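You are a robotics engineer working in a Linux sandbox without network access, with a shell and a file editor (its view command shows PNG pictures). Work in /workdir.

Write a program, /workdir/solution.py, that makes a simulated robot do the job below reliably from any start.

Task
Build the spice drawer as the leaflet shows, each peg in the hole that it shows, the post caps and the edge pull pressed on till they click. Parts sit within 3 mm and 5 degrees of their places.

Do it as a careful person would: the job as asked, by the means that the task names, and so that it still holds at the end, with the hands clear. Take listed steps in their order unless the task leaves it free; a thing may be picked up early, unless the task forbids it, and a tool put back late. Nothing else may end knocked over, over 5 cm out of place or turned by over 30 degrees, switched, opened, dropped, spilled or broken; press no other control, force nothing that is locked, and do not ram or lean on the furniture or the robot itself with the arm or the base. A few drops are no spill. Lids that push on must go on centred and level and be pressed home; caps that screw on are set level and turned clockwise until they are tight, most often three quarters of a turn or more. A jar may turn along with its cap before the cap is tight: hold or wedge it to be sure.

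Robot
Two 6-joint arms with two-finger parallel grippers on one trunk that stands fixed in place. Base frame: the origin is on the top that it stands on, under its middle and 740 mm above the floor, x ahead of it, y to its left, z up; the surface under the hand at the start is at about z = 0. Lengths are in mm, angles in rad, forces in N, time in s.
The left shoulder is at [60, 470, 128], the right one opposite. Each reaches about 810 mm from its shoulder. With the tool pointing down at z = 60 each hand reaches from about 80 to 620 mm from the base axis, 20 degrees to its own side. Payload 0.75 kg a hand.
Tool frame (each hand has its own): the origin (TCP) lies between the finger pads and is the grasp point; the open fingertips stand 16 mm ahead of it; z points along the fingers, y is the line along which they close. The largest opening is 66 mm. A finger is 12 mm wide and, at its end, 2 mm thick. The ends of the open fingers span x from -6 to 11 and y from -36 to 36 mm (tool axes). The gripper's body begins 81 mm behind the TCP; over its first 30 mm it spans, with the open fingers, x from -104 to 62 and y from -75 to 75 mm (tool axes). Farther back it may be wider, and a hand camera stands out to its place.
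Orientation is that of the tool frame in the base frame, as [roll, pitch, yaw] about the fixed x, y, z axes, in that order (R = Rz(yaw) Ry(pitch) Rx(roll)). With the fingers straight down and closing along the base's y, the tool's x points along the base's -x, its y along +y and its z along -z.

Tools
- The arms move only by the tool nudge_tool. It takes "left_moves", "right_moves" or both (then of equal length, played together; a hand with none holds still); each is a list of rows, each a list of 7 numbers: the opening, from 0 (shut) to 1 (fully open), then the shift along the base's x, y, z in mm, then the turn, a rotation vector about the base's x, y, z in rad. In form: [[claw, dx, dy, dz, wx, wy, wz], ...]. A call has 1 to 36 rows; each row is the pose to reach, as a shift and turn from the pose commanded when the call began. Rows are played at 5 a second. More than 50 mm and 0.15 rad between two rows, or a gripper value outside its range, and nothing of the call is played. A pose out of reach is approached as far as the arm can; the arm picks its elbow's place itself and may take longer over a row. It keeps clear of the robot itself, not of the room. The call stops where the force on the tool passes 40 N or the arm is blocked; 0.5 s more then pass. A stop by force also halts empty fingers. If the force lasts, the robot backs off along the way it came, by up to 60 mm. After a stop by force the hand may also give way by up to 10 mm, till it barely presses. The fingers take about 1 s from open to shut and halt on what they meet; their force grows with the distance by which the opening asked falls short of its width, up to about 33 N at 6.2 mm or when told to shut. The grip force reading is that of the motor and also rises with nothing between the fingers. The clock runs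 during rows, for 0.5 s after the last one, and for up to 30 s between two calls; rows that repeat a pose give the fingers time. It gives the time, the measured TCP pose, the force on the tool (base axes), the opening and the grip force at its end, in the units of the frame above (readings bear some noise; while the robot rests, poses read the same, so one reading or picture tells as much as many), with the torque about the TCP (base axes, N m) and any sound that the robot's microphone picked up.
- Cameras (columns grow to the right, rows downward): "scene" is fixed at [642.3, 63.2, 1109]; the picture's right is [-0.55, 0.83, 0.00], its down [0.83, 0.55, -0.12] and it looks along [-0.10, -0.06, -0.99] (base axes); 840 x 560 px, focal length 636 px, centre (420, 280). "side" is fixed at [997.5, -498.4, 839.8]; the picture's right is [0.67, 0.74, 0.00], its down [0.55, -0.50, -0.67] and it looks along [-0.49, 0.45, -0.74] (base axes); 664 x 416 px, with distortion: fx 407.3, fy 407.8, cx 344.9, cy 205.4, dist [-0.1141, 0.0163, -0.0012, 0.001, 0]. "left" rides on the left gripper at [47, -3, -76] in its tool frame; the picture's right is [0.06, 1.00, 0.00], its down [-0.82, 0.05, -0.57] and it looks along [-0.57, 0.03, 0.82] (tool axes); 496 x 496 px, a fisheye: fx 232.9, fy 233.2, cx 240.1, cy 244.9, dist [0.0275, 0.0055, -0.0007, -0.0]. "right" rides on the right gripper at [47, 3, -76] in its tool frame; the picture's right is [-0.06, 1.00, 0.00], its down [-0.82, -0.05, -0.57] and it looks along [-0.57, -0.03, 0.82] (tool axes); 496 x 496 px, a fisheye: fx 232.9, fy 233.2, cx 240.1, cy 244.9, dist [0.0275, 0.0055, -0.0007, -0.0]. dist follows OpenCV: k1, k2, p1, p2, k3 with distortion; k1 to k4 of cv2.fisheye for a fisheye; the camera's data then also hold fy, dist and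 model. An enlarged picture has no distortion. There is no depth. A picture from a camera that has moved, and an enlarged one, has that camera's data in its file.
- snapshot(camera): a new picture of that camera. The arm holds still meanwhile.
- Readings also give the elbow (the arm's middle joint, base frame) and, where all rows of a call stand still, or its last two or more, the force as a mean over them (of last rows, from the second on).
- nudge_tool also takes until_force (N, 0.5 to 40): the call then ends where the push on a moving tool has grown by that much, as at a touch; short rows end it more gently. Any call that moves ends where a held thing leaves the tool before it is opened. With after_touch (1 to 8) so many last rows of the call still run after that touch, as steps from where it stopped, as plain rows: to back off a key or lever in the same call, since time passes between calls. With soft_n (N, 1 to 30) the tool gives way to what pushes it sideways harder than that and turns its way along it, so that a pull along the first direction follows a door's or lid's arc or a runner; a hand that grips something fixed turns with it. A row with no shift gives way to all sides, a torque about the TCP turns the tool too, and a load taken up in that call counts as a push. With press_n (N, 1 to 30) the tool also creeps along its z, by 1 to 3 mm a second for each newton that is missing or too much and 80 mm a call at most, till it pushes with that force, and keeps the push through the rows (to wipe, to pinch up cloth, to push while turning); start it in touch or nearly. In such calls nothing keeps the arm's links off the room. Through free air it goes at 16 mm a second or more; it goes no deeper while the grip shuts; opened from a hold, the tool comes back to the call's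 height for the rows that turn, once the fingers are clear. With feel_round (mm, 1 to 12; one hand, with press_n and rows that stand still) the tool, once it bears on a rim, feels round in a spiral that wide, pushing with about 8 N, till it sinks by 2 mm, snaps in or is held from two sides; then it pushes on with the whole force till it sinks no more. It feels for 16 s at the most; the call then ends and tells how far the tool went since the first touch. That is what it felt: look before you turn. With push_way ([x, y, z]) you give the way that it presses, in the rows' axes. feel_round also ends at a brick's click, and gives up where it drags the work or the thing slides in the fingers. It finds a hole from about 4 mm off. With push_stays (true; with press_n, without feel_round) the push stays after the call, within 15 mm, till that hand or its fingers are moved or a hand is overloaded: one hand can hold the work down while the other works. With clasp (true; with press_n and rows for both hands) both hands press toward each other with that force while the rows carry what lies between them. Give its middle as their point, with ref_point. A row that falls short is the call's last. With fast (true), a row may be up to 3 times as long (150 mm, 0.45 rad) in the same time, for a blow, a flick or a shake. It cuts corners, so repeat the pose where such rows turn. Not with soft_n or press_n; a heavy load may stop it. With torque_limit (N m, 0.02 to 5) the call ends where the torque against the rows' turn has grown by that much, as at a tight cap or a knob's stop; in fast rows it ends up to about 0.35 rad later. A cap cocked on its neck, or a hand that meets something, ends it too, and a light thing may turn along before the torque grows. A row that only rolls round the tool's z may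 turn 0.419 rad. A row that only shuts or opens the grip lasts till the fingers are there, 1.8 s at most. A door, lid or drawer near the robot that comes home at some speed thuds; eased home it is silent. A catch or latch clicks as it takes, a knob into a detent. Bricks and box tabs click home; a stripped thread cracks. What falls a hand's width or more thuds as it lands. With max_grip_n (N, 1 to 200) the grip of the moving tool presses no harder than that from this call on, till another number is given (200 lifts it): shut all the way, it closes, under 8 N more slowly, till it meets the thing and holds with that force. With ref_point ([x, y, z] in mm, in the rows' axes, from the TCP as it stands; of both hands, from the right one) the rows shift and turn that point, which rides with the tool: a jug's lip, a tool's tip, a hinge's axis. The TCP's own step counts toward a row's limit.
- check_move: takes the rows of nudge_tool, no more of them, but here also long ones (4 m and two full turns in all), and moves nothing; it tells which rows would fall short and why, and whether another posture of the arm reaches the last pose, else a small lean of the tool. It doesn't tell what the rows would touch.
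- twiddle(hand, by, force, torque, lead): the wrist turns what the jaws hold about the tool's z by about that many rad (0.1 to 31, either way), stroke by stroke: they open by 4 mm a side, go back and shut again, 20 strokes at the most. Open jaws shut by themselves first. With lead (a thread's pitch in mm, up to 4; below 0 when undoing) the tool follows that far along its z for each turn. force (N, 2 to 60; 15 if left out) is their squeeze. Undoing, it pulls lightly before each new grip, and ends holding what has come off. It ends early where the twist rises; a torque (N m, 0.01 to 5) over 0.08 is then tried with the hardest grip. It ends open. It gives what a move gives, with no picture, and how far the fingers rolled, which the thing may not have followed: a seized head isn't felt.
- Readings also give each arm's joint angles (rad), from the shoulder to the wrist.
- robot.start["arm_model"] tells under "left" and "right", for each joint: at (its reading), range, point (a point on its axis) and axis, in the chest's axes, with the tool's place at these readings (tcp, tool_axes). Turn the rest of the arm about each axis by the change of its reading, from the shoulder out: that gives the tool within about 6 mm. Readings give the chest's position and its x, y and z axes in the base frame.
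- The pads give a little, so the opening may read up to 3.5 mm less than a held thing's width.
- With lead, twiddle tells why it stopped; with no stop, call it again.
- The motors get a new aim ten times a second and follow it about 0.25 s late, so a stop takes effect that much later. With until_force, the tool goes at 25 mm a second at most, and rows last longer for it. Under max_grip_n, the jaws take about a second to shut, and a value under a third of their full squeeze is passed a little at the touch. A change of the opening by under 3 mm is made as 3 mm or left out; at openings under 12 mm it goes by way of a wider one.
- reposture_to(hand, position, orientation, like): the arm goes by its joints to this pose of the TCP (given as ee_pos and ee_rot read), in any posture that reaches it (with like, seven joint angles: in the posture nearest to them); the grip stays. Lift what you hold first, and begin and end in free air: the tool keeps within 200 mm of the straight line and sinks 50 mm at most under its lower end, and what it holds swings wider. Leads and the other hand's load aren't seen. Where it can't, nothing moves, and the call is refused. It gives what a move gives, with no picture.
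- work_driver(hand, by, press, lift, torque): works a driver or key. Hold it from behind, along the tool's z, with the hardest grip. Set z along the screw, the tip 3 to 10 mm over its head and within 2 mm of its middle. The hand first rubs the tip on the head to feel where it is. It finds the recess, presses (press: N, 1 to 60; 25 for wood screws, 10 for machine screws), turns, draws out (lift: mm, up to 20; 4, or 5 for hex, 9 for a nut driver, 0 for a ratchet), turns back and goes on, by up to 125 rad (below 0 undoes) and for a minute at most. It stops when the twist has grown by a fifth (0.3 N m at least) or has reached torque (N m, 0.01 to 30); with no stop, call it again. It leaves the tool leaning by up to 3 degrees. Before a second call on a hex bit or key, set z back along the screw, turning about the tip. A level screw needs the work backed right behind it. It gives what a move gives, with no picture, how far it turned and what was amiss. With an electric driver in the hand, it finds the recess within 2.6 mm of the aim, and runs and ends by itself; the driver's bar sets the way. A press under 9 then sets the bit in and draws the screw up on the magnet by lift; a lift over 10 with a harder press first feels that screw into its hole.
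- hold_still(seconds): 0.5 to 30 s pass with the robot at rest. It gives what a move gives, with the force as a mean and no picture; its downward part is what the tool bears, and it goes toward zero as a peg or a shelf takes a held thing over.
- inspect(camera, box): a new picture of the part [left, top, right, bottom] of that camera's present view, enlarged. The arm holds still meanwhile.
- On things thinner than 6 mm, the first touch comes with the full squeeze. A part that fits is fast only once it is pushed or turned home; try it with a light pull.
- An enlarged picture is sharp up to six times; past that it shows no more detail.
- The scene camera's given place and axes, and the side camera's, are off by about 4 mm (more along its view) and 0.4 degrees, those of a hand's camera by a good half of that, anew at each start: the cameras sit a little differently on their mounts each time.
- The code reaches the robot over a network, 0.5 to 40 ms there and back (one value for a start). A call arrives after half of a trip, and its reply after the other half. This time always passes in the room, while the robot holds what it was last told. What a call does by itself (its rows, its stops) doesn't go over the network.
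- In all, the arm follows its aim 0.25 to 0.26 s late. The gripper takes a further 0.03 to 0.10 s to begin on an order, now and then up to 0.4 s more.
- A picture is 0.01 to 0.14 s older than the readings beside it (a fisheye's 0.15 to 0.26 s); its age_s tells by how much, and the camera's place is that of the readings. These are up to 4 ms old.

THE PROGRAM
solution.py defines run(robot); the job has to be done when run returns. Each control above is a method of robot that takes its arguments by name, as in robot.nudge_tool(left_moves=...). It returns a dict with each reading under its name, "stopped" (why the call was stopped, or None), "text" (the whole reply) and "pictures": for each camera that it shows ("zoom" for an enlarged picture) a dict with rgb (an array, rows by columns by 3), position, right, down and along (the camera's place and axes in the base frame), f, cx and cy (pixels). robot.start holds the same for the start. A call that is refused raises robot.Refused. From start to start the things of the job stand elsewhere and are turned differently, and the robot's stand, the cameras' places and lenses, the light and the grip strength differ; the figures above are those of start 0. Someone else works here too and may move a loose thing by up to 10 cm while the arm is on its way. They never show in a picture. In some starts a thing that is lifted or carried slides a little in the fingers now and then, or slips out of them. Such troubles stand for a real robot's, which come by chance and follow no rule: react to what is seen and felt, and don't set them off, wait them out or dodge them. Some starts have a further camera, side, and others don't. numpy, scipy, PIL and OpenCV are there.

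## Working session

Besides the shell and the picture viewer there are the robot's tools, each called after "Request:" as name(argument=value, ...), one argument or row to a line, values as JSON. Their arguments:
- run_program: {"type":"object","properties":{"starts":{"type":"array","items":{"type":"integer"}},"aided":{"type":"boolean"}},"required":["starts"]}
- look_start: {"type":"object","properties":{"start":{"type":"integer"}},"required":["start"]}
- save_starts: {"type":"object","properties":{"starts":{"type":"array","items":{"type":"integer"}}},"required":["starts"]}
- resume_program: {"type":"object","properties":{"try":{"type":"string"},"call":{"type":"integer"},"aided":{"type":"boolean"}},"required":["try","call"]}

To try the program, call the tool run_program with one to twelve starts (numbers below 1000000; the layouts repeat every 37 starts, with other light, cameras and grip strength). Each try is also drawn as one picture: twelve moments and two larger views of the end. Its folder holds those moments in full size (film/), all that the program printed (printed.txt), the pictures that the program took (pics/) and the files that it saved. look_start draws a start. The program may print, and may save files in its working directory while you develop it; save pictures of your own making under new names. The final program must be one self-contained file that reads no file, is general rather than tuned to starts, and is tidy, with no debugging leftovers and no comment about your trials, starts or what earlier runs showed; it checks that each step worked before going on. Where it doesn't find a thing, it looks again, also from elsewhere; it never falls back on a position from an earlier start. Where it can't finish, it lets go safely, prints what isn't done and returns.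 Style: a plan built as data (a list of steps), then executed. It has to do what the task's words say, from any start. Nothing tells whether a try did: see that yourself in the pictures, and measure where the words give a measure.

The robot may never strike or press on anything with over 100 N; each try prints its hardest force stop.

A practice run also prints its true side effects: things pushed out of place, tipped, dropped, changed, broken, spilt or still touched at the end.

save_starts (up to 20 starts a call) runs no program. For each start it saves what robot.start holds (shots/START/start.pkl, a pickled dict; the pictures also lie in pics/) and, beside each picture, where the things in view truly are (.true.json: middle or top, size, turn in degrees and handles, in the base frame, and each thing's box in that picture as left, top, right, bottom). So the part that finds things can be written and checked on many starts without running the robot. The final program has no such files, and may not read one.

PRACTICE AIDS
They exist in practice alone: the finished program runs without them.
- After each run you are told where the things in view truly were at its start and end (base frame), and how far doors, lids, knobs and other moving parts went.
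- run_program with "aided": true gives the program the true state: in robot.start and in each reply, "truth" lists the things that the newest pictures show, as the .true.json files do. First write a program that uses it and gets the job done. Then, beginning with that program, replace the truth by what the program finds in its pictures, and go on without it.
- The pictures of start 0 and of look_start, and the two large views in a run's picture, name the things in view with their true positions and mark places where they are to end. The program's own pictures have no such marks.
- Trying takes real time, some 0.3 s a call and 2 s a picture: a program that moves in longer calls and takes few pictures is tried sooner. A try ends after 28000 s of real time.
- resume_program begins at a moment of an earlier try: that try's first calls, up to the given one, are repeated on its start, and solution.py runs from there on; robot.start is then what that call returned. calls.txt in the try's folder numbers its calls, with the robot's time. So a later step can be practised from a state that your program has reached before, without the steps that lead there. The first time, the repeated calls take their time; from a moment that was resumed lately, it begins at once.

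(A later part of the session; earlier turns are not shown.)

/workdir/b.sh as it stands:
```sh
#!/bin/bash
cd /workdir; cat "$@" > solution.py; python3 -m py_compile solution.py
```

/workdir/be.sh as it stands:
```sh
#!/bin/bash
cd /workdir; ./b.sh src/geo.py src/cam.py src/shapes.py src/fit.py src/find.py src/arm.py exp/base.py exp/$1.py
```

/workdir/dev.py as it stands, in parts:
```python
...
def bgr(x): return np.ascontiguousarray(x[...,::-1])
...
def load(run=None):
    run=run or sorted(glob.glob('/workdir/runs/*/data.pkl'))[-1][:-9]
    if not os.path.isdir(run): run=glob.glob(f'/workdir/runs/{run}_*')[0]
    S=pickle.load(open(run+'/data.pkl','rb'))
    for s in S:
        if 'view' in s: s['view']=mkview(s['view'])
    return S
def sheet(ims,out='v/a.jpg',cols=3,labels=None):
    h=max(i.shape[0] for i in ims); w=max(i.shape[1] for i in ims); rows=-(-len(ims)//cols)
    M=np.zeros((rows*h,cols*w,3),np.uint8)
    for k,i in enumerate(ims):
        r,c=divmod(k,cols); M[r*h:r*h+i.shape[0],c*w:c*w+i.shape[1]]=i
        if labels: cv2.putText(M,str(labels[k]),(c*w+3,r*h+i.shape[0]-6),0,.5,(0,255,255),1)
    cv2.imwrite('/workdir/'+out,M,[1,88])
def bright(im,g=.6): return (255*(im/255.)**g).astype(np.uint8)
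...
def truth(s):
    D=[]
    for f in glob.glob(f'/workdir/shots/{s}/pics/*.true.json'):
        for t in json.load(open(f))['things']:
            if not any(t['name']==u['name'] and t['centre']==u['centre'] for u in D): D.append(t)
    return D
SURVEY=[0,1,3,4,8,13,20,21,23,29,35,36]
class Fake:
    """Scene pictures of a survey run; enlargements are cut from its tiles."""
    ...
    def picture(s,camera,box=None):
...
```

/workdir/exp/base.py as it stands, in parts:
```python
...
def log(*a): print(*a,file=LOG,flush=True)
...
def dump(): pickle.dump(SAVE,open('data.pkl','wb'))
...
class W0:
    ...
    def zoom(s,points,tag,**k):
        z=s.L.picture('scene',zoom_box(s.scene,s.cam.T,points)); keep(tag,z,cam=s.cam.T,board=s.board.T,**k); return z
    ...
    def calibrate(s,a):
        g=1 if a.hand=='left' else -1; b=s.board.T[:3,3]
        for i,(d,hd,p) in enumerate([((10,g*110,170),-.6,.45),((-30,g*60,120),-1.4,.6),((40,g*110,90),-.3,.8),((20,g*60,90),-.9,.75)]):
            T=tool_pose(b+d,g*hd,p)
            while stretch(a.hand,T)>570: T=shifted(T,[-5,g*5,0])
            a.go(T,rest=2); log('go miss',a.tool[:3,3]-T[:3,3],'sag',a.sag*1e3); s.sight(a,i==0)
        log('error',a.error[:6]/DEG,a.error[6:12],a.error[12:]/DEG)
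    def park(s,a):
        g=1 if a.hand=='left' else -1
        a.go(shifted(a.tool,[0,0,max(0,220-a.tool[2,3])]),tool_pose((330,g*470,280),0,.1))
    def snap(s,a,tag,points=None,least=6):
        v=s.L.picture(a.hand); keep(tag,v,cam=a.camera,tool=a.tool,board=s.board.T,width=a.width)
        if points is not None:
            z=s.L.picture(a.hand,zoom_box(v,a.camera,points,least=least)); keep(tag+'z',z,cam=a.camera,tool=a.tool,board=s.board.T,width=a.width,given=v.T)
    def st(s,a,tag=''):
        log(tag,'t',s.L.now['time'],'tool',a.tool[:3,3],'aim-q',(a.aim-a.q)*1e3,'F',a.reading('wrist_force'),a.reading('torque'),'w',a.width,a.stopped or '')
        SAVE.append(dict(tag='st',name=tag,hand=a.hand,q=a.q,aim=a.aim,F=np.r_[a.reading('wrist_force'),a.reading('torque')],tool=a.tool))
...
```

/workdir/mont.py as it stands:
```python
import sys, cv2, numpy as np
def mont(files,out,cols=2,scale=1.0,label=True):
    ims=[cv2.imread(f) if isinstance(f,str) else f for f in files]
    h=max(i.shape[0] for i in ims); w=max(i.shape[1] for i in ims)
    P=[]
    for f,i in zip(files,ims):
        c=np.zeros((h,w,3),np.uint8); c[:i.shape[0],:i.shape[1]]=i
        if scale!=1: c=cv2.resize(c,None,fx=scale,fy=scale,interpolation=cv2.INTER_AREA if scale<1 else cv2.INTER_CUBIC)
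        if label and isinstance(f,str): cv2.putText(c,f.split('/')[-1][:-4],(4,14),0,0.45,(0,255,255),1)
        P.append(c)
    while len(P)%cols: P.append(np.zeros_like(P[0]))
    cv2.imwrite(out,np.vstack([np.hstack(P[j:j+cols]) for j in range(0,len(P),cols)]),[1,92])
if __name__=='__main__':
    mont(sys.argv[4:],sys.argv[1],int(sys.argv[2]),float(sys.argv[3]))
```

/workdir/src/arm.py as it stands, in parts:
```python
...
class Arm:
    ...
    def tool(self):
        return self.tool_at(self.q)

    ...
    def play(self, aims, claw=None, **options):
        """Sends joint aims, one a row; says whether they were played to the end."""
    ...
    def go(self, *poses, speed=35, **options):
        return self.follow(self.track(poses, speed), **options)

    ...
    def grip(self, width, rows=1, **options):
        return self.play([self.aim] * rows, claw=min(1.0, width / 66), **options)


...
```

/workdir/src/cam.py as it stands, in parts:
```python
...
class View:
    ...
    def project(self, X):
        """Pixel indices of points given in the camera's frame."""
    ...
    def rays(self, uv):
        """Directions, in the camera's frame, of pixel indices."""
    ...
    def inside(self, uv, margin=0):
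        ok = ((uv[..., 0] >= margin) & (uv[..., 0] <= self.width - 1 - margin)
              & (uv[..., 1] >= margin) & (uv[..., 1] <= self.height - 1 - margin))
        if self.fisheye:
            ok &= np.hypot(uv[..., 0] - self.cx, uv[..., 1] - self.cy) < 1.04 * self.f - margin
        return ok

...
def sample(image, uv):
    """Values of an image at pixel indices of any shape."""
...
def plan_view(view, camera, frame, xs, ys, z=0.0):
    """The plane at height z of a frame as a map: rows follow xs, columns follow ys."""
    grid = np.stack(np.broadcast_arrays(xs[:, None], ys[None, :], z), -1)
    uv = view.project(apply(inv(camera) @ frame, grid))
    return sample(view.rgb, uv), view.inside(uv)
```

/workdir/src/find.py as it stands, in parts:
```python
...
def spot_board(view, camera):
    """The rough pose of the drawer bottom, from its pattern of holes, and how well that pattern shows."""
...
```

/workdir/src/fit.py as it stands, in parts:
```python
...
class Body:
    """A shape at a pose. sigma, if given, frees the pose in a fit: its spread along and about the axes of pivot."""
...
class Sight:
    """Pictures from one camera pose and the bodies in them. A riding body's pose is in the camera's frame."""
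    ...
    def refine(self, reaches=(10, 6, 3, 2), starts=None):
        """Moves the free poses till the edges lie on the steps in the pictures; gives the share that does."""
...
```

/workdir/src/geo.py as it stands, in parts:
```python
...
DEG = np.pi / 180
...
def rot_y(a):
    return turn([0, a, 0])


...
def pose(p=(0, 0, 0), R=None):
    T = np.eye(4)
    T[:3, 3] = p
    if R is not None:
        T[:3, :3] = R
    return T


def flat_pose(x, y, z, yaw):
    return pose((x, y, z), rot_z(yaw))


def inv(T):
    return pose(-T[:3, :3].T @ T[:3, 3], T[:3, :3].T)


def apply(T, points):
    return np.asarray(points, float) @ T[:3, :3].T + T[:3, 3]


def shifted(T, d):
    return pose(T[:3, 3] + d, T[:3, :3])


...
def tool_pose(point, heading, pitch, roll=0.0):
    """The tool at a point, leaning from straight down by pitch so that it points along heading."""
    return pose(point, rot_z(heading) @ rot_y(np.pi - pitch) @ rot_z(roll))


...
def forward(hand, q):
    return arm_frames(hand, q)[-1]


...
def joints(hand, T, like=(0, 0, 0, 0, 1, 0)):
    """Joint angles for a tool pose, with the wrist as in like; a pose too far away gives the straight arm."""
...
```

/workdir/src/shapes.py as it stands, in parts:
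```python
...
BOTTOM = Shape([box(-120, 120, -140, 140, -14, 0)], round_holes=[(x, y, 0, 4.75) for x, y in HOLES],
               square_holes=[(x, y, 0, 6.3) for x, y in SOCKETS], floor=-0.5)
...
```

View /workdir/v/a.jpg

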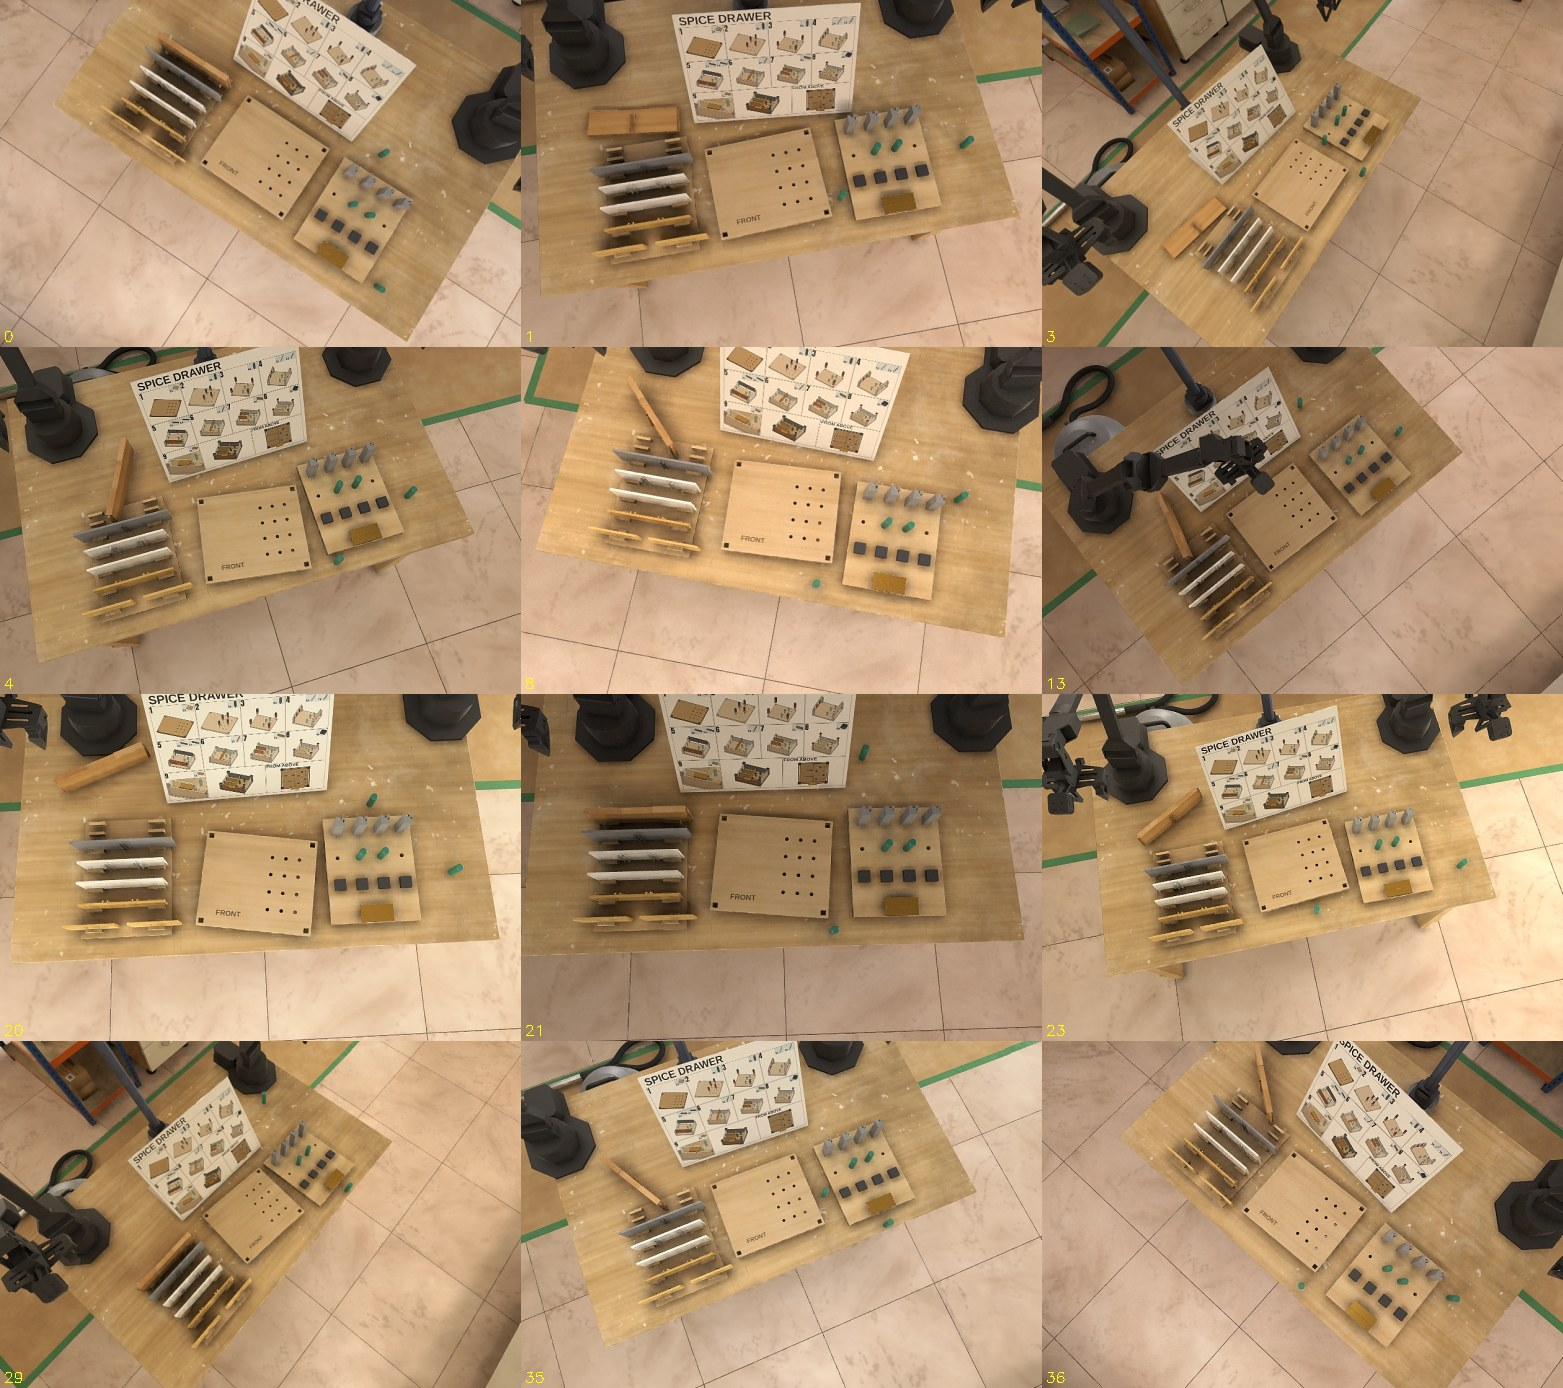

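```bash
cd /workdir && head -4 runs/018_start13/calls.txt; cat > /tmp/a.py <<'EOF'
from dev import *
for s in list(range(37)):
    d=pickle.load(open(f'shots/{s}/start.pkl','rb'))
    if s in (0,13) or s%4==1: print(s,[(d[h+'_ee_pos'],np.round(d[h+'_joint angles'],1).tolist()) for h in ('left','right')])
A=np.array([[pickle.load(open(f'shots/{s}/start.pkl','rb'))[h+'_ee_pos'] for h in ('left','right')] for s in range(37)]); print(A.min(0),A.max(0))
for f in sorted(glob.glob('runs/018_start13/pics/*_right.json')): print(json.load(open(f))['position'])
print({k:(v if k!='pictures' and k!='arm_model' else '') for k,v in d.items()}.keys())
EOF
./py /tmp/a.py
```

```text
1 2.6 s nudge_tool
2 3.7 s nudge_tool
3 3.7 s snapshot
4 3.8 s inspect
0 [([324.9, 264.4, 252.0], [0.7, -0.1, 0.0, 1.6, 0.0, 1.7, 0.7]), ([348.3, -48.0, 214.6], [1.0, 0.6, 0.0, 0.7, 0.0, 1.9, 1.0])]
1 [([299.4, 189.2, 281.4], [0.9, 0.1, 0.0, 1.3, 0.0, 1.8, 0.9]), ([273.2, -89.7, 261.2], [1.1, 0.3, 0.0, 1.0, 0.0, 1.8, 1.0])]
5 [([269.7, 229.2, 333.8], [0.9, -0.1, 0.0, 1.3, 0.0, 1.9, 0.8]), ([342.2, -77.9, 214.8], [0.9, 0.5, 0.0, 0.9, 0.0, 1.8, 0.9])]
9 [([355.2, 219.4, 240.0], [0.7, 0.1, 0.0, 1.4, 0.0, 1.7, 0.7]), ([326.4, -131.6, 216.1], [0.9, 0.3, 0.0, 1.3, 0.0, 1.6, 0.9])]
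13 [([337.1, 248.0, 264.9], [0.7, 0.0, 0.0, 1.4, 0.0, 1.7, 0.7]), ([347.6, -46.8, 214.6], [1.0, 0.6, 0.0, 0.6, 0.0, 1.9, 1.0])]
17 [([345.4, 235.2, 216.9], [0.7, 0.0, 0.0, 1.6, 0.0, 1.6, 0.7]), ([287.1, -24.8, 259.0], [1.1, 0.7, 0.0, 0.4, 0.0, 2.1, 1.1])]
21 [([288.8, 205.6, 303.7], [0.9, 0.0, 0.0, 1.3, 0.0, 1.8, 0.9]), ([344.6, -67.9, 214.7], [1.0, 0.5, 0.0, 0.8, 0.0, 1.8, 0.9])]
25 [([317.6, 156.2, 254.4], [0.9, 0.2, 0.0, 1.2, 0.0, 1.7, 0.9]), ([338.6, -95.8, 244.7], [0.9, 0.4, 0.0, 0.9, 0.0, 1.8, 0.9])]
29 [([364.3, 204.6, 216.4], [0.7, 0.2, 0.0, 1.4, 0.0, 1.6, 0.7]), ([336.4, -100.4, 215.7], [0.9, 0.4, 0.0, 1.1, 0.0, 1.7, 0.9])]
33 [([292.7, 199.1, 272.9], [0.9, 0.0, 0.0, 1.4, 0.0, 1.7, 0.9]), ([348.8, -44.7, 214.4], [1.0, 0.7, 0.0, 0.6, 0.0, 1.9, 1.0])]
[[ 269.7  151.4  204.8]
 [ 270.8 -703.   213.6]] [[423.6 743.9 333.8]
 [350.8 -24.8 273.8]]
[302.1, -42.9, 290.7]
[298.9, -48.3, 327.9]
dict_keys(['stopped', 'text', 'time', 'left_ee_pos', 'left_ee_rot', 'left_wrist_force', 'left_torque', 'left_width', 'left_grasp_force', 'left_joint angles', 'left_elbow', 'right_ee_pos', 'right_ee_rot', 'right_wrist_force', 'right_torque', 'right_width', 'right_grasp_force', 'right_joint angles', 'right_elbow', 'chest position', 'chest axes', 'pictures', 'arm_model'])
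```

```bash
cd /workdir && cat > /tmp/a.py <<'EOF'
from dev import *
a=cv2.imread('runs/003_start5/pics/016_zoom.png'); b=cv2.imread('runs/003_start5/pics/017_zoom.png'); c=cv2.imread('runs/003_start5/pics/015_zoom.png')
up=lambda x:bright(cv2.resize(x,None,fx=3,fy=3,interpolation=cv2.INTER_CUBIC),.8)
F=Fake(1); z=bgr(F.picture('scene',[95,150,275,270]).rgb)
sheet([up(a[150:300,200:400]),up(a[20:170,340:540]),up(b[140:290,220:420]),up(c[130:330,640:840])[:450],z[60:510,200:800],up(b[150:300,640:840])],cols=3)
EOF
./py /tmp/a.py
```

```text
(no output)
```

View /workdir/v/a.jpg

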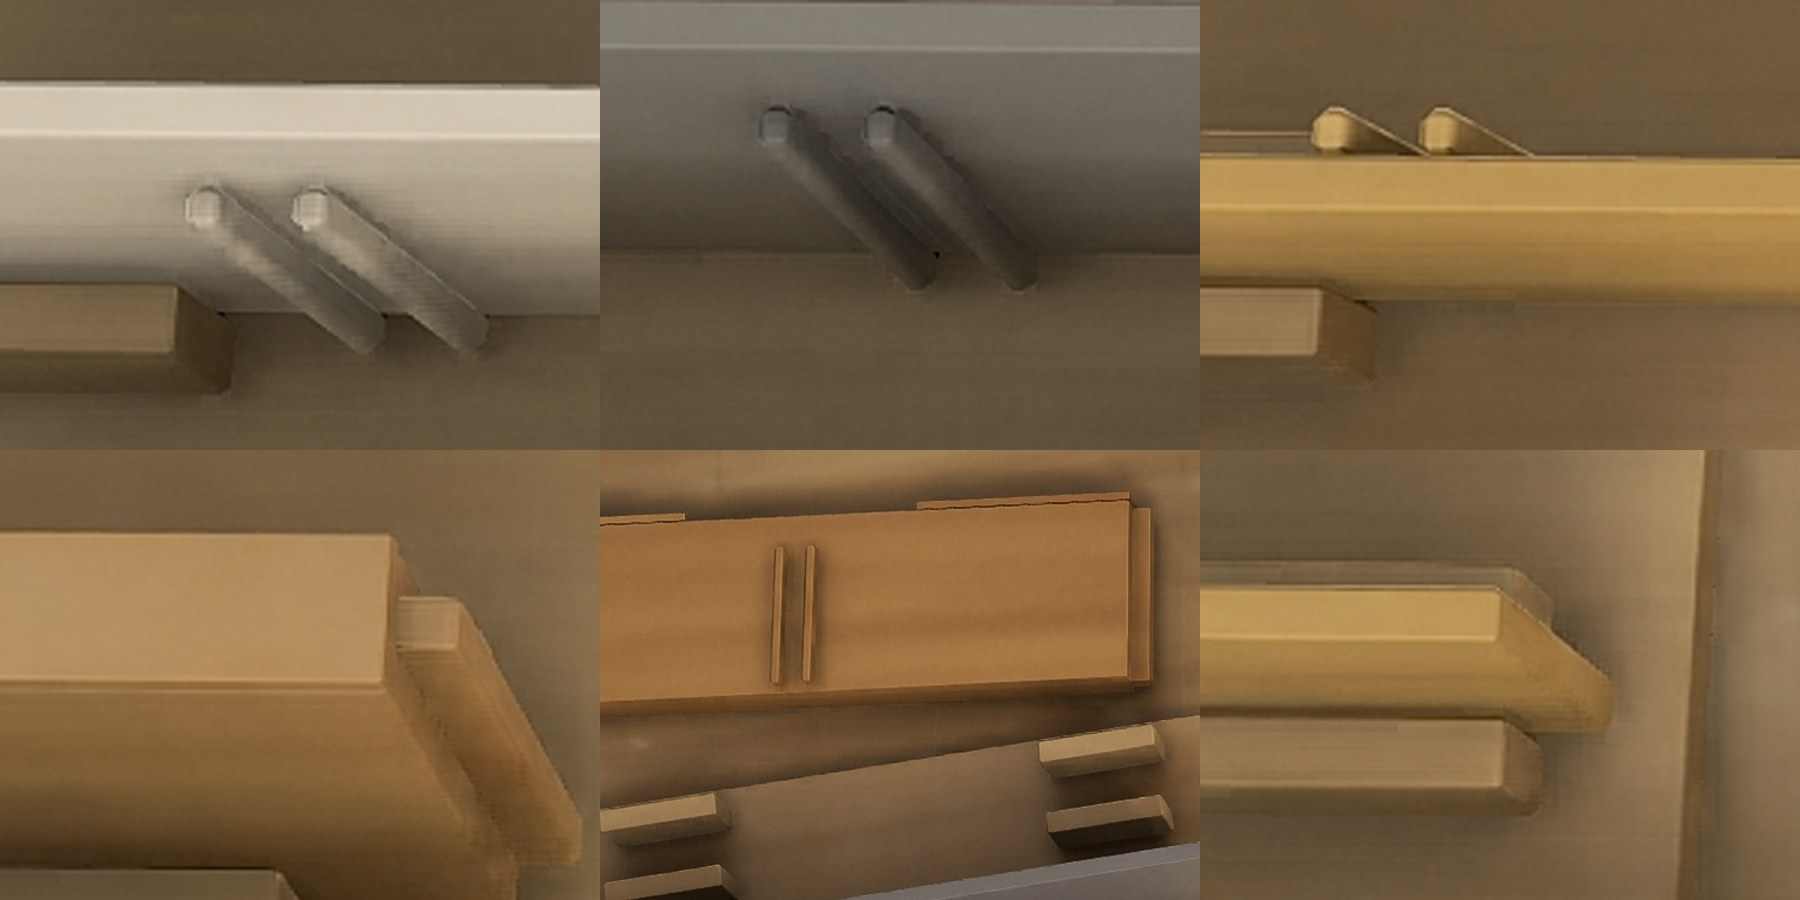

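```bash
cd /workdir && cat > /tmp/a.py <<'EOF'
from dev import *
ims=[]
def tint(rgb):
    L=np.log(cv2.GaussianBlur(rgb,(0,0),.8).astype(np.float32)+4); return np.stack([L[...,0]-L[...,1],L[...,2]-L[...,1],L[...,1]],-1)
for s in SURVEY:
    F=Fake(s); v=F.picture('scene'); B,_=spot_board(v,v.T); t=tint(v.rgb)
    g=np.array([(x,y,0) for x in range(-90,60,10) for y in range(-110,0,10)]); ref=np.median(sample(t,v.project(apply(inv(v.T)@B,g))),0)
    D=truth(s); bt=[d for d in D if d['name']=='drawer bottom'][0]; M=B@inv(flat_pose(*bt['centre'][:2],22,(bt['yaw']-90)*DEG))
    out=[]
    for n in ['oak front panel','back panel','plain side panel','long divider','corner post','jar peg']:
        d=[d for d in D if d['name']==n][0]; p=np.array(d['centre']); p[2]=d['foot_top_z'][1]-(8 if n[0] in 'cj' else 0)
        if n[0]=='o': p[:2]+=60*np.array([np.cos(d['yaw']*DEG),np.sin(d['yaw']*DEG)])
        z=F.picture('scene',[0,0,840,560]); uv=v.project(apply(inv(v.T)@M,p)); out.append(np.round(100*(sample(t,uv[None])[0]-ref)).astype(int))
    print(s,np.round(ref,2),*out)
    u=t-ref; im=np.clip(128+np.stack([u[...,1]*200,u[...,2]*40,u[...,0]*500],-1),0,255).astype(np.uint8)
    if s in (1,4,8,20,21,23): ims.append(im[:,:,:])
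sheet([cv2.resize(i,None,fx=.7,fy=.7,interpolation=cv2.INTER_AREA) for i in ims],cols=3)
EOF
./py /tmp/a.py
```

```text
0 [ 0.21 -0.34  5.07] [  8 -10 -40] [   0   12 -119] [  2  -3 -96] [  11  -16 -107] [-14  30 -20] [-78  13 -28]
1 [ 0.22 -0.35  5.03] [ 10 -20 -24] [-13  27 -31] [-13  23   9] [  18  -47 -104] [-14  28 -22] [-79  11 -27]
3 [ 0.22 -0.37  5.11] [  9 -20 -14] [  1   1 -25] [  1   1 -53] [  6  -7 -64] [-15  26 -23] [-73   9 -36]
4 [ 0.19 -0.36  5.08] [  5  -7 -14] [-14  26 -22] [-12  21  18] [ 11 -23 -72] [-14  26 -21] [-72  11 -28]
8 [ 0.22 -0.34  5.28] [  8 -11 -21] [-14  25 -24] [-22  24  26] [  8 -23 -40] [-14  26 -21] [-66   9 -25]
13 [ 0.24 -0.37  4.81] [  6  -6 -13] [-16  29 -23] [-10  17 -16] [ 12 -26 -92] [-15  29 -15] [-77  12 -26]
20 [ 0.2  -0.35  5.17] [  5  -3 -17] [ -8  18 -27] [ -3   4 -45] [  9 -16 -80] [-14  25 -20] [-72  10 -24]
21 [ 0.22 -0.38  4.84] [  6  -3 -15] [-14  28 -36] [ -6  11 -59] [ 12 -19 -99] [-15  31 -19] [-78  13 -21]
23 [ 0.2  -0.37  5.18] [  6  -9 -10] [-14  26 -57] [-15  23  19] [  4 -17 -14] [-13  25 -11] [-16   3  -2]
29 [ 0.23 -0.42  5.03] [ 5 -6 -6] [-14  30 -30] [-11  21  -3] [ 13 -41 -90] [-15  28 -24] [-70  13 -30]
35 [ 0.18 -0.31  5.23] [ 5 -9 -4] [-11  22 -58] [-14  22  20] [  5 -19  -3] [-13  23 -19] [-68   8 -33]
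36 [ 0.2  -0.3   5.17] [  6 -10 -12] [  1   3 -46] [  3  -8 -61] [ 10  -8 -77] [-13  25 -20] [-71   7 -34]
```

View /workdir/v/a.jpg

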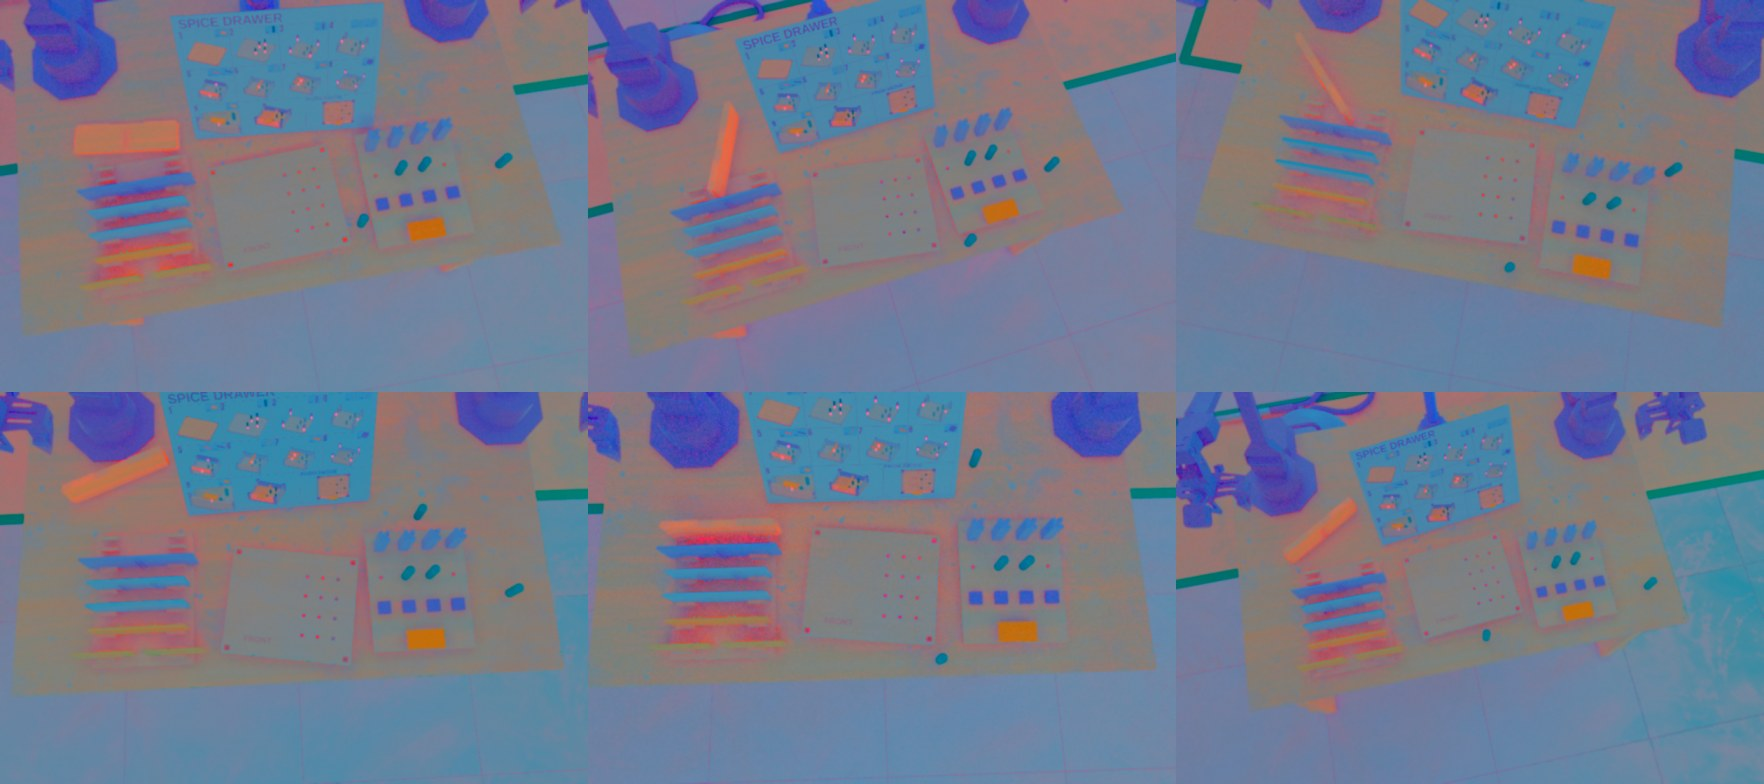

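```bash
cd /workdir && cat > /tmp/a.py <<'EOF'
from dev import *
from scipy.optimize import least_squares
def tint(rgb):
    L=np.log(cv2.GaussianBlur(rgb,(0,0),.8).astype(np.float32)+4); return np.stack([L[...,0]-L[...,1],L[...,2]-L[...,1],L[...,1]],-1)
ims=[]
for s in SURVEY:
    F=Fake(s); v=F.picture('scene'); B,_=spot_board(v,v.T); t=tint(v.rgb)
    cam=Body(None,v.T,[4,4,8,.4,.4,.4]); b=Body(BOTTOM,B,[20,20,.01,.01,.01,5]); Sight([v],Body(None,v.T),[b]).refine((5,3)); B=b.T
    g=np.array([(x,y,0) for x in range(-90,60,10) for y in range(-110,0,10)]); ref=np.median(sample(t,v.project(apply(inv(v.T)@B,g))),0)
    D=truth(s); bt=[d for d in D if d['name']=='drawer bottom'][0]; M=B@inv(flat_pose(*bt['centre'][:2],22,(bt['yaw']-90)*DEG))
    u=t-ref; m=((u[...,0]<-.08)&(u[...,1]>.15)&(u[...,2]>-.35)).astype(np.uint8)
    m=cv2.morphologyEx(m,cv2.MORPH_CLOSE,np.ones((3,3))); m=ndimage.binary_fill_holes(m).astype(np.uint8); m=cv2.morphologyEx(m,cv2.MORPH_OPEN,np.ones((15,15)))
    c=v.project(apply(inv(v.T)@B,(-260,0,80))).astype(int); n,lab=cv2.connectedComponents(m); mm=(lab==lab[c[1],c[0]]).astype(np.uint8)
    cs=max(cv2.findContours(mm,cv2.RETR_EXTERNAL,cv2.CHAIN_APPROX_NONE)[0],key=len)[:,0].astype(float); cs=cs[v.inside(cs,3)]
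    C=inv(M)@v.T; r=v.rays(cs)@C[:3,:3].T
    def fr(p): return flat_pose(p[0],p[1],0,p[2])@pose(R=rot_y(-p[3]))
    def res(p):
        Q=inv(fr(p)); o=apply(Q,C[:3,3]); d=r@Q[:3,:3].T; X=o+d*(-o[0]/d[:,:1]); return np.maximum(np.abs(X[:,1])-p[4]/2,np.abs(X[:,2]-p[5]/2)-p[5]/2)
    p=least_squares(res,[bt['centre'][0]-165,bt['centre'][1],0,.6,400,290],loss='cauchy',f_scale=3).x; p=least_squares(res,p,loss='cauchy',f_scale=1).x
    print(s,np.round(p[:2]),np.round(p[2:4]/DEG,1),np.round(p[4:]),np.median(np.abs(res(p))).round(1),'back',[d['centre'][:2] for d in D if d['name']=='back panel'])
    L=fr(p)@pose(R=np.array([[0,0,1],[0,1,0],[-1,0,0.]]))
    uv=v.project(apply(inv(C)@L,[(-120,50,0),(0,210,0),(-120,210,0),(0,50,0)])); cc=uv.mean(0); z=F.picture('scene',[cc[0]-105,cc[1]-70,cc[0]+105,cc[1]+70])
    ims.append(bgr(plan_view(z,C,L,np.arange(-110,0,.35),np.arange(55,210,.35))[0]))
sheet(ims,cols=4,labels=SURVEY)
EOF
./py /tmp/a.py
```

```text
0 [303. -48.] [-2.6 29.4] [418. 302.] 0.6 back [[427.0, -335.0]]
1 [331.   8.] [-5.3 29.6] [417. 300.] 0.4 back [[428.0, -335.0]]
3 [281.  60.] [-5.1 28.5] [417. 301.] 0.5 back [[427.0, -285.0]]
4 [303.  14.] [ 1.7 29.3] [420. 302.] 0.5 back [[427.0, -335.0]]
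8 [296. -60.] [-1.9 30.2] [420. 300.] 0.4 back [[427.0, -385.0]]
13 [316. -38.] [-767.2 6770.1] [400. 290.] 285.7 back [[427.0, -335.0]]
20 [296. -74.] [ 1.8 29.3] [420. 290.] 0.4 back [[427.0, -385.0]]
21 [250. -86.] [-0.4 29.6] [420. 255.] 0.5 back [[377.0, -385.0]]
23 [283.  -1.] [ 7.2 29.4] [418. 302.] 0.6 back [[427.0, -335.0]]
29 [303.  15.] [-3.  29.1] [420. 303.] 0.7 back [[427.0, -335.0]]
35 [284.  74.] [-2.9 28.9] [416. 301.] 0.5 back [[428.0, -235.0]]
36 [302. -52.] [-6.3 29.6] [420. 303.] 0.6 back [[427.0, -335.0]]
```

View /workdir/v/a.jpg

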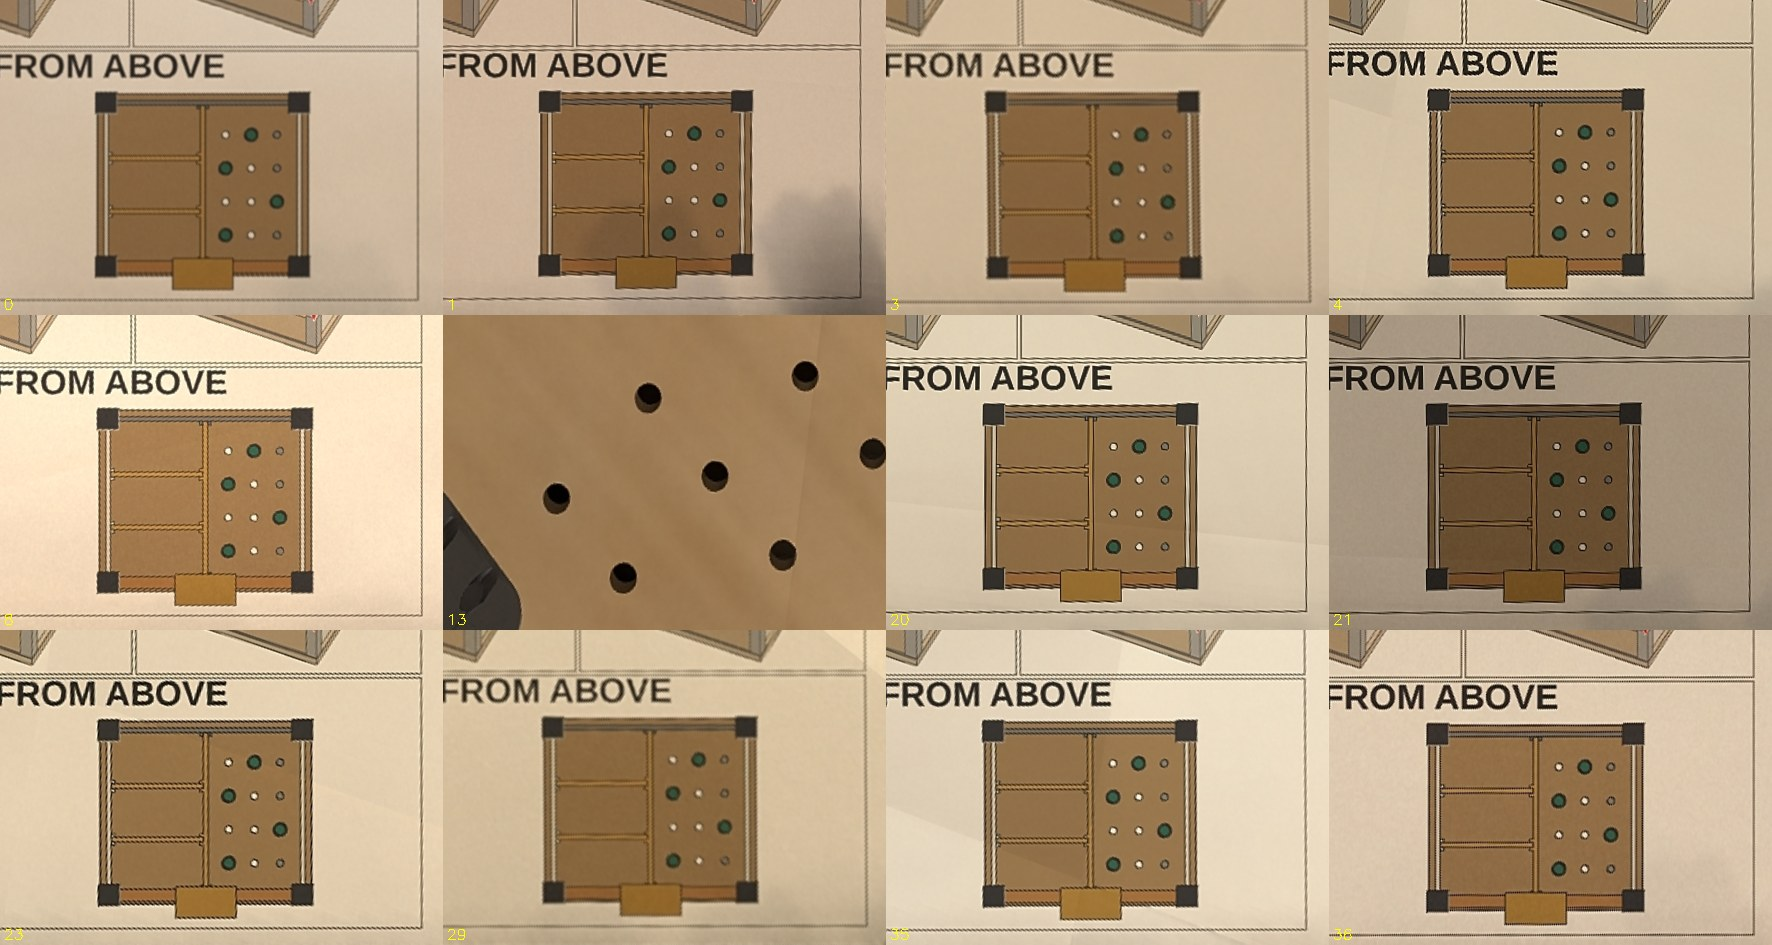

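```bash
cd /workdir && cat > exp/e9.py <<'EOF'
def extra(text): return [l[:400] for l in text.split('\n') if not l.startswith(('left_','right_','time','chest','Picture','picture'))]
def run(robot):
    w=W0(robot); l,r=w.A['left'],w.A['right']
    try:
        w.calibrate(l); w.park(l); w.calibrate(r)
        l.grip(28); r.grip(40)
        r.go(shifted(r.tool,[0,0,40]),tool_pose((480,-60,170),np.pi/2,.8)); l.go(tool_pose((480,120,190),-np.pi/2,.8),tool_pose((480,40,170),-np.pi/2,.8))
        rows=[[40/66,0,4*i,0,0,0,0] for i in range(1,36)]
        log(robot.check_move(right_moves=rows)['text'])
        for y in (-20,-10,-2,4,8,12):
            r.go(tool_pose((480,y,170),np.pi/2,.8),speed=5); w.st(r,'y%d'%y); log(extra(r.sound),l.tool[:3,3])
        w.zoom([(480,30,170)],'z'); w.snap(r,'r'); w.snap(l,'l')
        r.go(tool_pose((480,-80,190),np.pi/2,.8)); w.park(r); w.park(l)
        B=w.board.T; l.grip(0)
        p=apply(B,(-30,60,0)); l.go(tool_pose(p+[0,0,100],-.9,.5),tool_pose(p+[0,0,30],-.9,.5)); l.go(tool_pose(p+[0,0,8],-.9,.5),speed=6,free=False); w.st(l,'press')
        C=forward('left',l.aim)
        for k in range(8):
            l.play([joints('left',shifted(C,[-4*(k+1),-12*(k+1),0]),l.aim)]*2); w.st(l,'drag')
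        l.go(shifted(l.tool,[0,0,60])); w.park(l)
    finally: dump()
EOF
./be.sh e9
```

```text
(no output)
```

Request:
run_program(
  starts=[6],
)

```text
start 6: the program ran to its end; ended at 82 s after 53 calls; force stops 0; side effects: none; picture: runs/019_start6/film.png
truly, at the start (base frame, mm): drawer bottom middle [535.0, -14.0, 11.0], turned 99.0 degrees; corner post middle [410.0, 194.0, 52.0], turned 90.0 degrees; corner post middle [410.0, 248.0, 52.0], turned 90.0 degrees; corner post middle [410.0, 302.0, 52.0], turned 90.0 degrees; corner post middle [410.0, 356.0, 52.0], turned 90.0 degrees; jar peg middle [513.0, 441.0, 34.0], turned -174.0 degrees; jar peg middle [480.0, 248.0, 41.0], turned 90.0 degrees; jar peg middle [480.0, 302.0, 41.0], turned 90.0 degrees; jar peg middle [374.0, 415.0, 34.0], turned -18.0 degrees; short divider middle [625.0, -410.0, 36.0], turned 90.0 degrees; short divider middle [625.0, -260.0, 36.0], turned 90.0 degrees; long divider middle [572.0, -335.0, 36.0], turned 90.0 degrees; plain side panel middle [525.0, -335.0, 44.0], turned 90.0 degrees; ribbed side panel middle [477.0, -335.0, 44.0], turned 90.0 degrees; back panel middle [427.0, -335.0, 44.0], turned 90.0 degrees; oak front panel middle [372.0, -335.0, 44.0], turned 90.0 degrees
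truly, at the end (base frame, mm): drawer bottom middle [535.0, -14.0, 11.0], turned 99.0 degrees; corner post middle [410.0, 194.0, 52.0], turned 90.0 degrees; corner post middle [410.0, 248.0, 52.0], turned 90.0 degrees; corner post middle [410.0, 302.0, 52.0], turned 90.0 degrees; corner post middle [410.0, 356.0, 52.0], turned 90.0 degrees; jar peg middle [513.0, 441.0, 34.0], turned -174.0 degrees; jar peg middle [480.0, 248.0, 41.0], turned 90.0 degrees; jar peg middle [480.0, 302.0, 41.0], turned 90.0 degrees; jar peg middle [374.0, 415.0, 34.0], turned -18.0 degrees; short divider middle [625.0, -410.0, 36.0], turned 90.0 degrees; short divider middle [625.0, -260.0, 36.0], turned 90.0 degrees; long divider middle [572.0, -335.0, 36.0], turned 90.0 degrees; plain side panel middle [525.0, -335.0, 44.0], turned 90.0 degrees; ribbed side panel middle [477.0, -335.0, 44.0], turned 90.0 degrees; back panel middle [427.0, -335.0, 44.0], turned 90.0 degrees; oak front panel middle [372.0, -335.0, 44.0], turned 90.0 degrees
```

```bash
cd /workdir && grep -v "^go miss" $(./last)log.txt | cut -c1-420; cat > /tmp/a.py <<'EOF'
from dev import *
S=load(); sheet([bright(bgr(s['view'].rgb))[:496] for s in S if s['tag'] in 'zrl'])
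EOF
./py /tmp/a.py
```

```text
board [542.63 -18.02  22.  ] 8.965608213577244 0.9144619128522439 [-0.09  0.06  1.62 -0.    0.   -0.  ]
left sight 0.74 n 252 was [-4.97  4.39  2.07] [-0.96  0.06 -0.82] now [-0.02  0.11  0.03] [0.02 0.01 0.  ]
left sight 0.73 n 247 was [ 3.98 -1.77 -3.7 ] [-0.36 -0.13 -0.5 ] now [ 0.99 -0.07 -0.49] [-0.06 -0.11 -0.22]
left sight 0.83 n 200 was [0.27 0.67 1.06] [0.05 0.25 0.32] now [-0.06  0.22  0.02] [0.   0.01 0.09]
left sight 0.82 n 218 was [-0.41  0.54  1.25] [ 0.2  -0.03 -0.17] now [-0.27  0.33  0.76] [ 0.11  0.02 -0.1 ]
error [ 0.29 -0.05 -0.09 -0.73 -0.52 -0.28] [ 4.56 -4.19  1.18 -2.64 -0.64 -2.43] [-0.12 -0.04  0.01]
right sight 0.81 n 195 was [-11.18   2.86  -1.3 ] [-0.05  1.8   2.48] now [-1.   -0.01  0.84] [0.04 0.16 0.1 ]
right sight 0.88 n 200 was [-3.56 -2.27 -1.4 ] [-0.39  0.21  0.25] now [-0.93 -0.44 -0.8 ] [-0.1   0.14  0.08]
right sight 0.86 n 146 was [-0.64 -0.1   2.49] [0.17 0.4  0.2 ] now [-0.72 -0.17  1.55] [0.13 0.27 0.1 ]
right sight 0.84 n 214 was [ 1.43 -1.16 -1.35] [-0.22 -0.33 -0.02] now [ 1.41 -0.66 -0.79] [-0.14 -0.28 -0.06]
error [-0.83 -0.01 -0.18  3.69 -0.13 -1.05] [  8.16 -10.46  -0.06   0.67  -0.62  -1.34] [-0.05  0.03  0.  ]
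right hand would fall short: row 32, 33, 34, 35 (row 32: the arm is stretched; short by 3.0 mm and 0.0 rad; no clear posture reaches the last pose from here; it does with the tool turned by [0.017, -0.384, -0.367] rad about the base axes)
y-20 t 46.5 tool [482.9  -21.72 168.34] aim-q [  5.99 -13.83 -12.06   6.64  -5.49   3.7 ] F [-4.4, -4.5, -0.3] [0.02, -0.04, 0.0] w 39.9 
["right joints allow a turn about the tool's z of: [4.189, -1.92]"] [478.78  39.96 161.12]
y-10 t 47.8 tool [479.33 -11.19 168.83] aim-q [  6.61  -7.95 -26.2   -1.77  -1.11  13.67] F [-4.7, -3.8, -0.8] [0.02, 0.05, 0.04] w 39.9 
["right joints allow a turn about the tool's z of: [4.014, -1.92]"] [478.97  39.86 161.22]
y-2 t 49.0 tool [480.89  -2.47 170.17] aim-q [  8.2  -10.54 -20.45  -2.19  -4.88   9.42] F [-5.9, -4.3, -1.0] [0.04, -0.04, -0.03] w 39.9 
["right joints allow a turn about the tool's z of: [4.014, -1.92]"] [478.97  39.66 161.32]
y4 t 50.1 tool [480.93   3.7  169.66] aim-q [  7.95 -11.67 -18.32   2.77  -4.37   7.61] F [-3.8, -3.8, -1.3] [-0.02, -0.03, 0.01] w 39.9 
["right joints allow a turn about the tool's z of: [4.014, -1.92]"] [479.07  39.55 161.33]
y8 t 51.0 tool [479.85   8.57 169.71] aim-q [  5.35  -9.99 -19.93   7.34  -0.54   4.28] F [-5.1, -4.7, -1.0] [-0.01, -0.03, 0.0] w 39.9 
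["right joints allow a turn about the tool's z of: [4.014, -1.92]"] [479.17  39.56 161.43]
y12 t 52.0 tool [480.42  12.   170.74] aim-q [  6.19  -7.26 -24.39   5.82   3.16   4.68] F [-5.5, -4.6, -1.1] [0.01, -0.04, -0.01] w 39.9 
["right joints allow a turn about the tool's z of: [4.014, -1.92]"] [479.17  39.46 161.43]
press t 68.3 tool [506.53  35.59  41.23] aim-q [-5.57 13.4  -8.43  2.55 -2.33 -3.6 ] F [-5.0, 6.3, 11.7] [0.12, 0.11, 0.0] w 0.0 
drag t 69.2 tool [509.88  29.37  41.32] aim-q [-19.33  10.54  -3.35  -2.85  -2.74  -1.87] F [-4.8, 8.3, 12.1] [0.1, 0.03, -0.05] w 0.0 
drag t 70.2 tool [511.33  22.55  41.01] aim-q [-30.57  10.47  -4.51  -5.57  -1.23  -1.99] F [-4.3, 8.0, 10.9] [0.07, 0.02, -0.02] w 0.0 
drag t 71.1 tool [511.59  14.62  41.09] aim-q [-39.31  12.96  -9.75  -6.77   3.68  -6.31] F [-2.4, 8.0, 11.2] [0.09, 0.05, -0.01] w 0.0 
drag t 72.0 tool [509.44   2.78  40.79] aim-q [-41.28  10.96  -7.92  -6.58   5.69  -6.5 ] F [-2.7, 7.5, 10.2] [0.07, 0.01, -0.04] w 0.0 
drag t 73.0 tool [507.29  -7.26  40.97] aim-q [-45.18  12.82 -10.28  -6.36   4.11  -9.39] F [-0.6, 7.9, 10.9] [0.07, -0.04, 0.03] w 0.0 
drag t 73.9 tool [504.44 -20.21  40.96] aim-q [-44.75   8.59  -2.45  -8.     0.39  -6.3 ] F [-1.2, 7.4, 9.1] [0.06, 0.08, -0.07] w 0.0 
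drag t 74.8 tool [501.28 -32.05  40.84] aim-q [-44.94   9.56  -5.2  -10.44   3.07  -5.06] F [-1.9, 8.0, 10.0] [0.12, 0.05, -0.03] w 0.0 
drag t 75.8 tool [498.03 -44.4   40.72] aim-q [-45.09   7.36  -1.16 -10.19   0.05  -5.73] F [1.0, 6.4, 9.8] [0.07, 0.01, -0.06] w 0.0 
```

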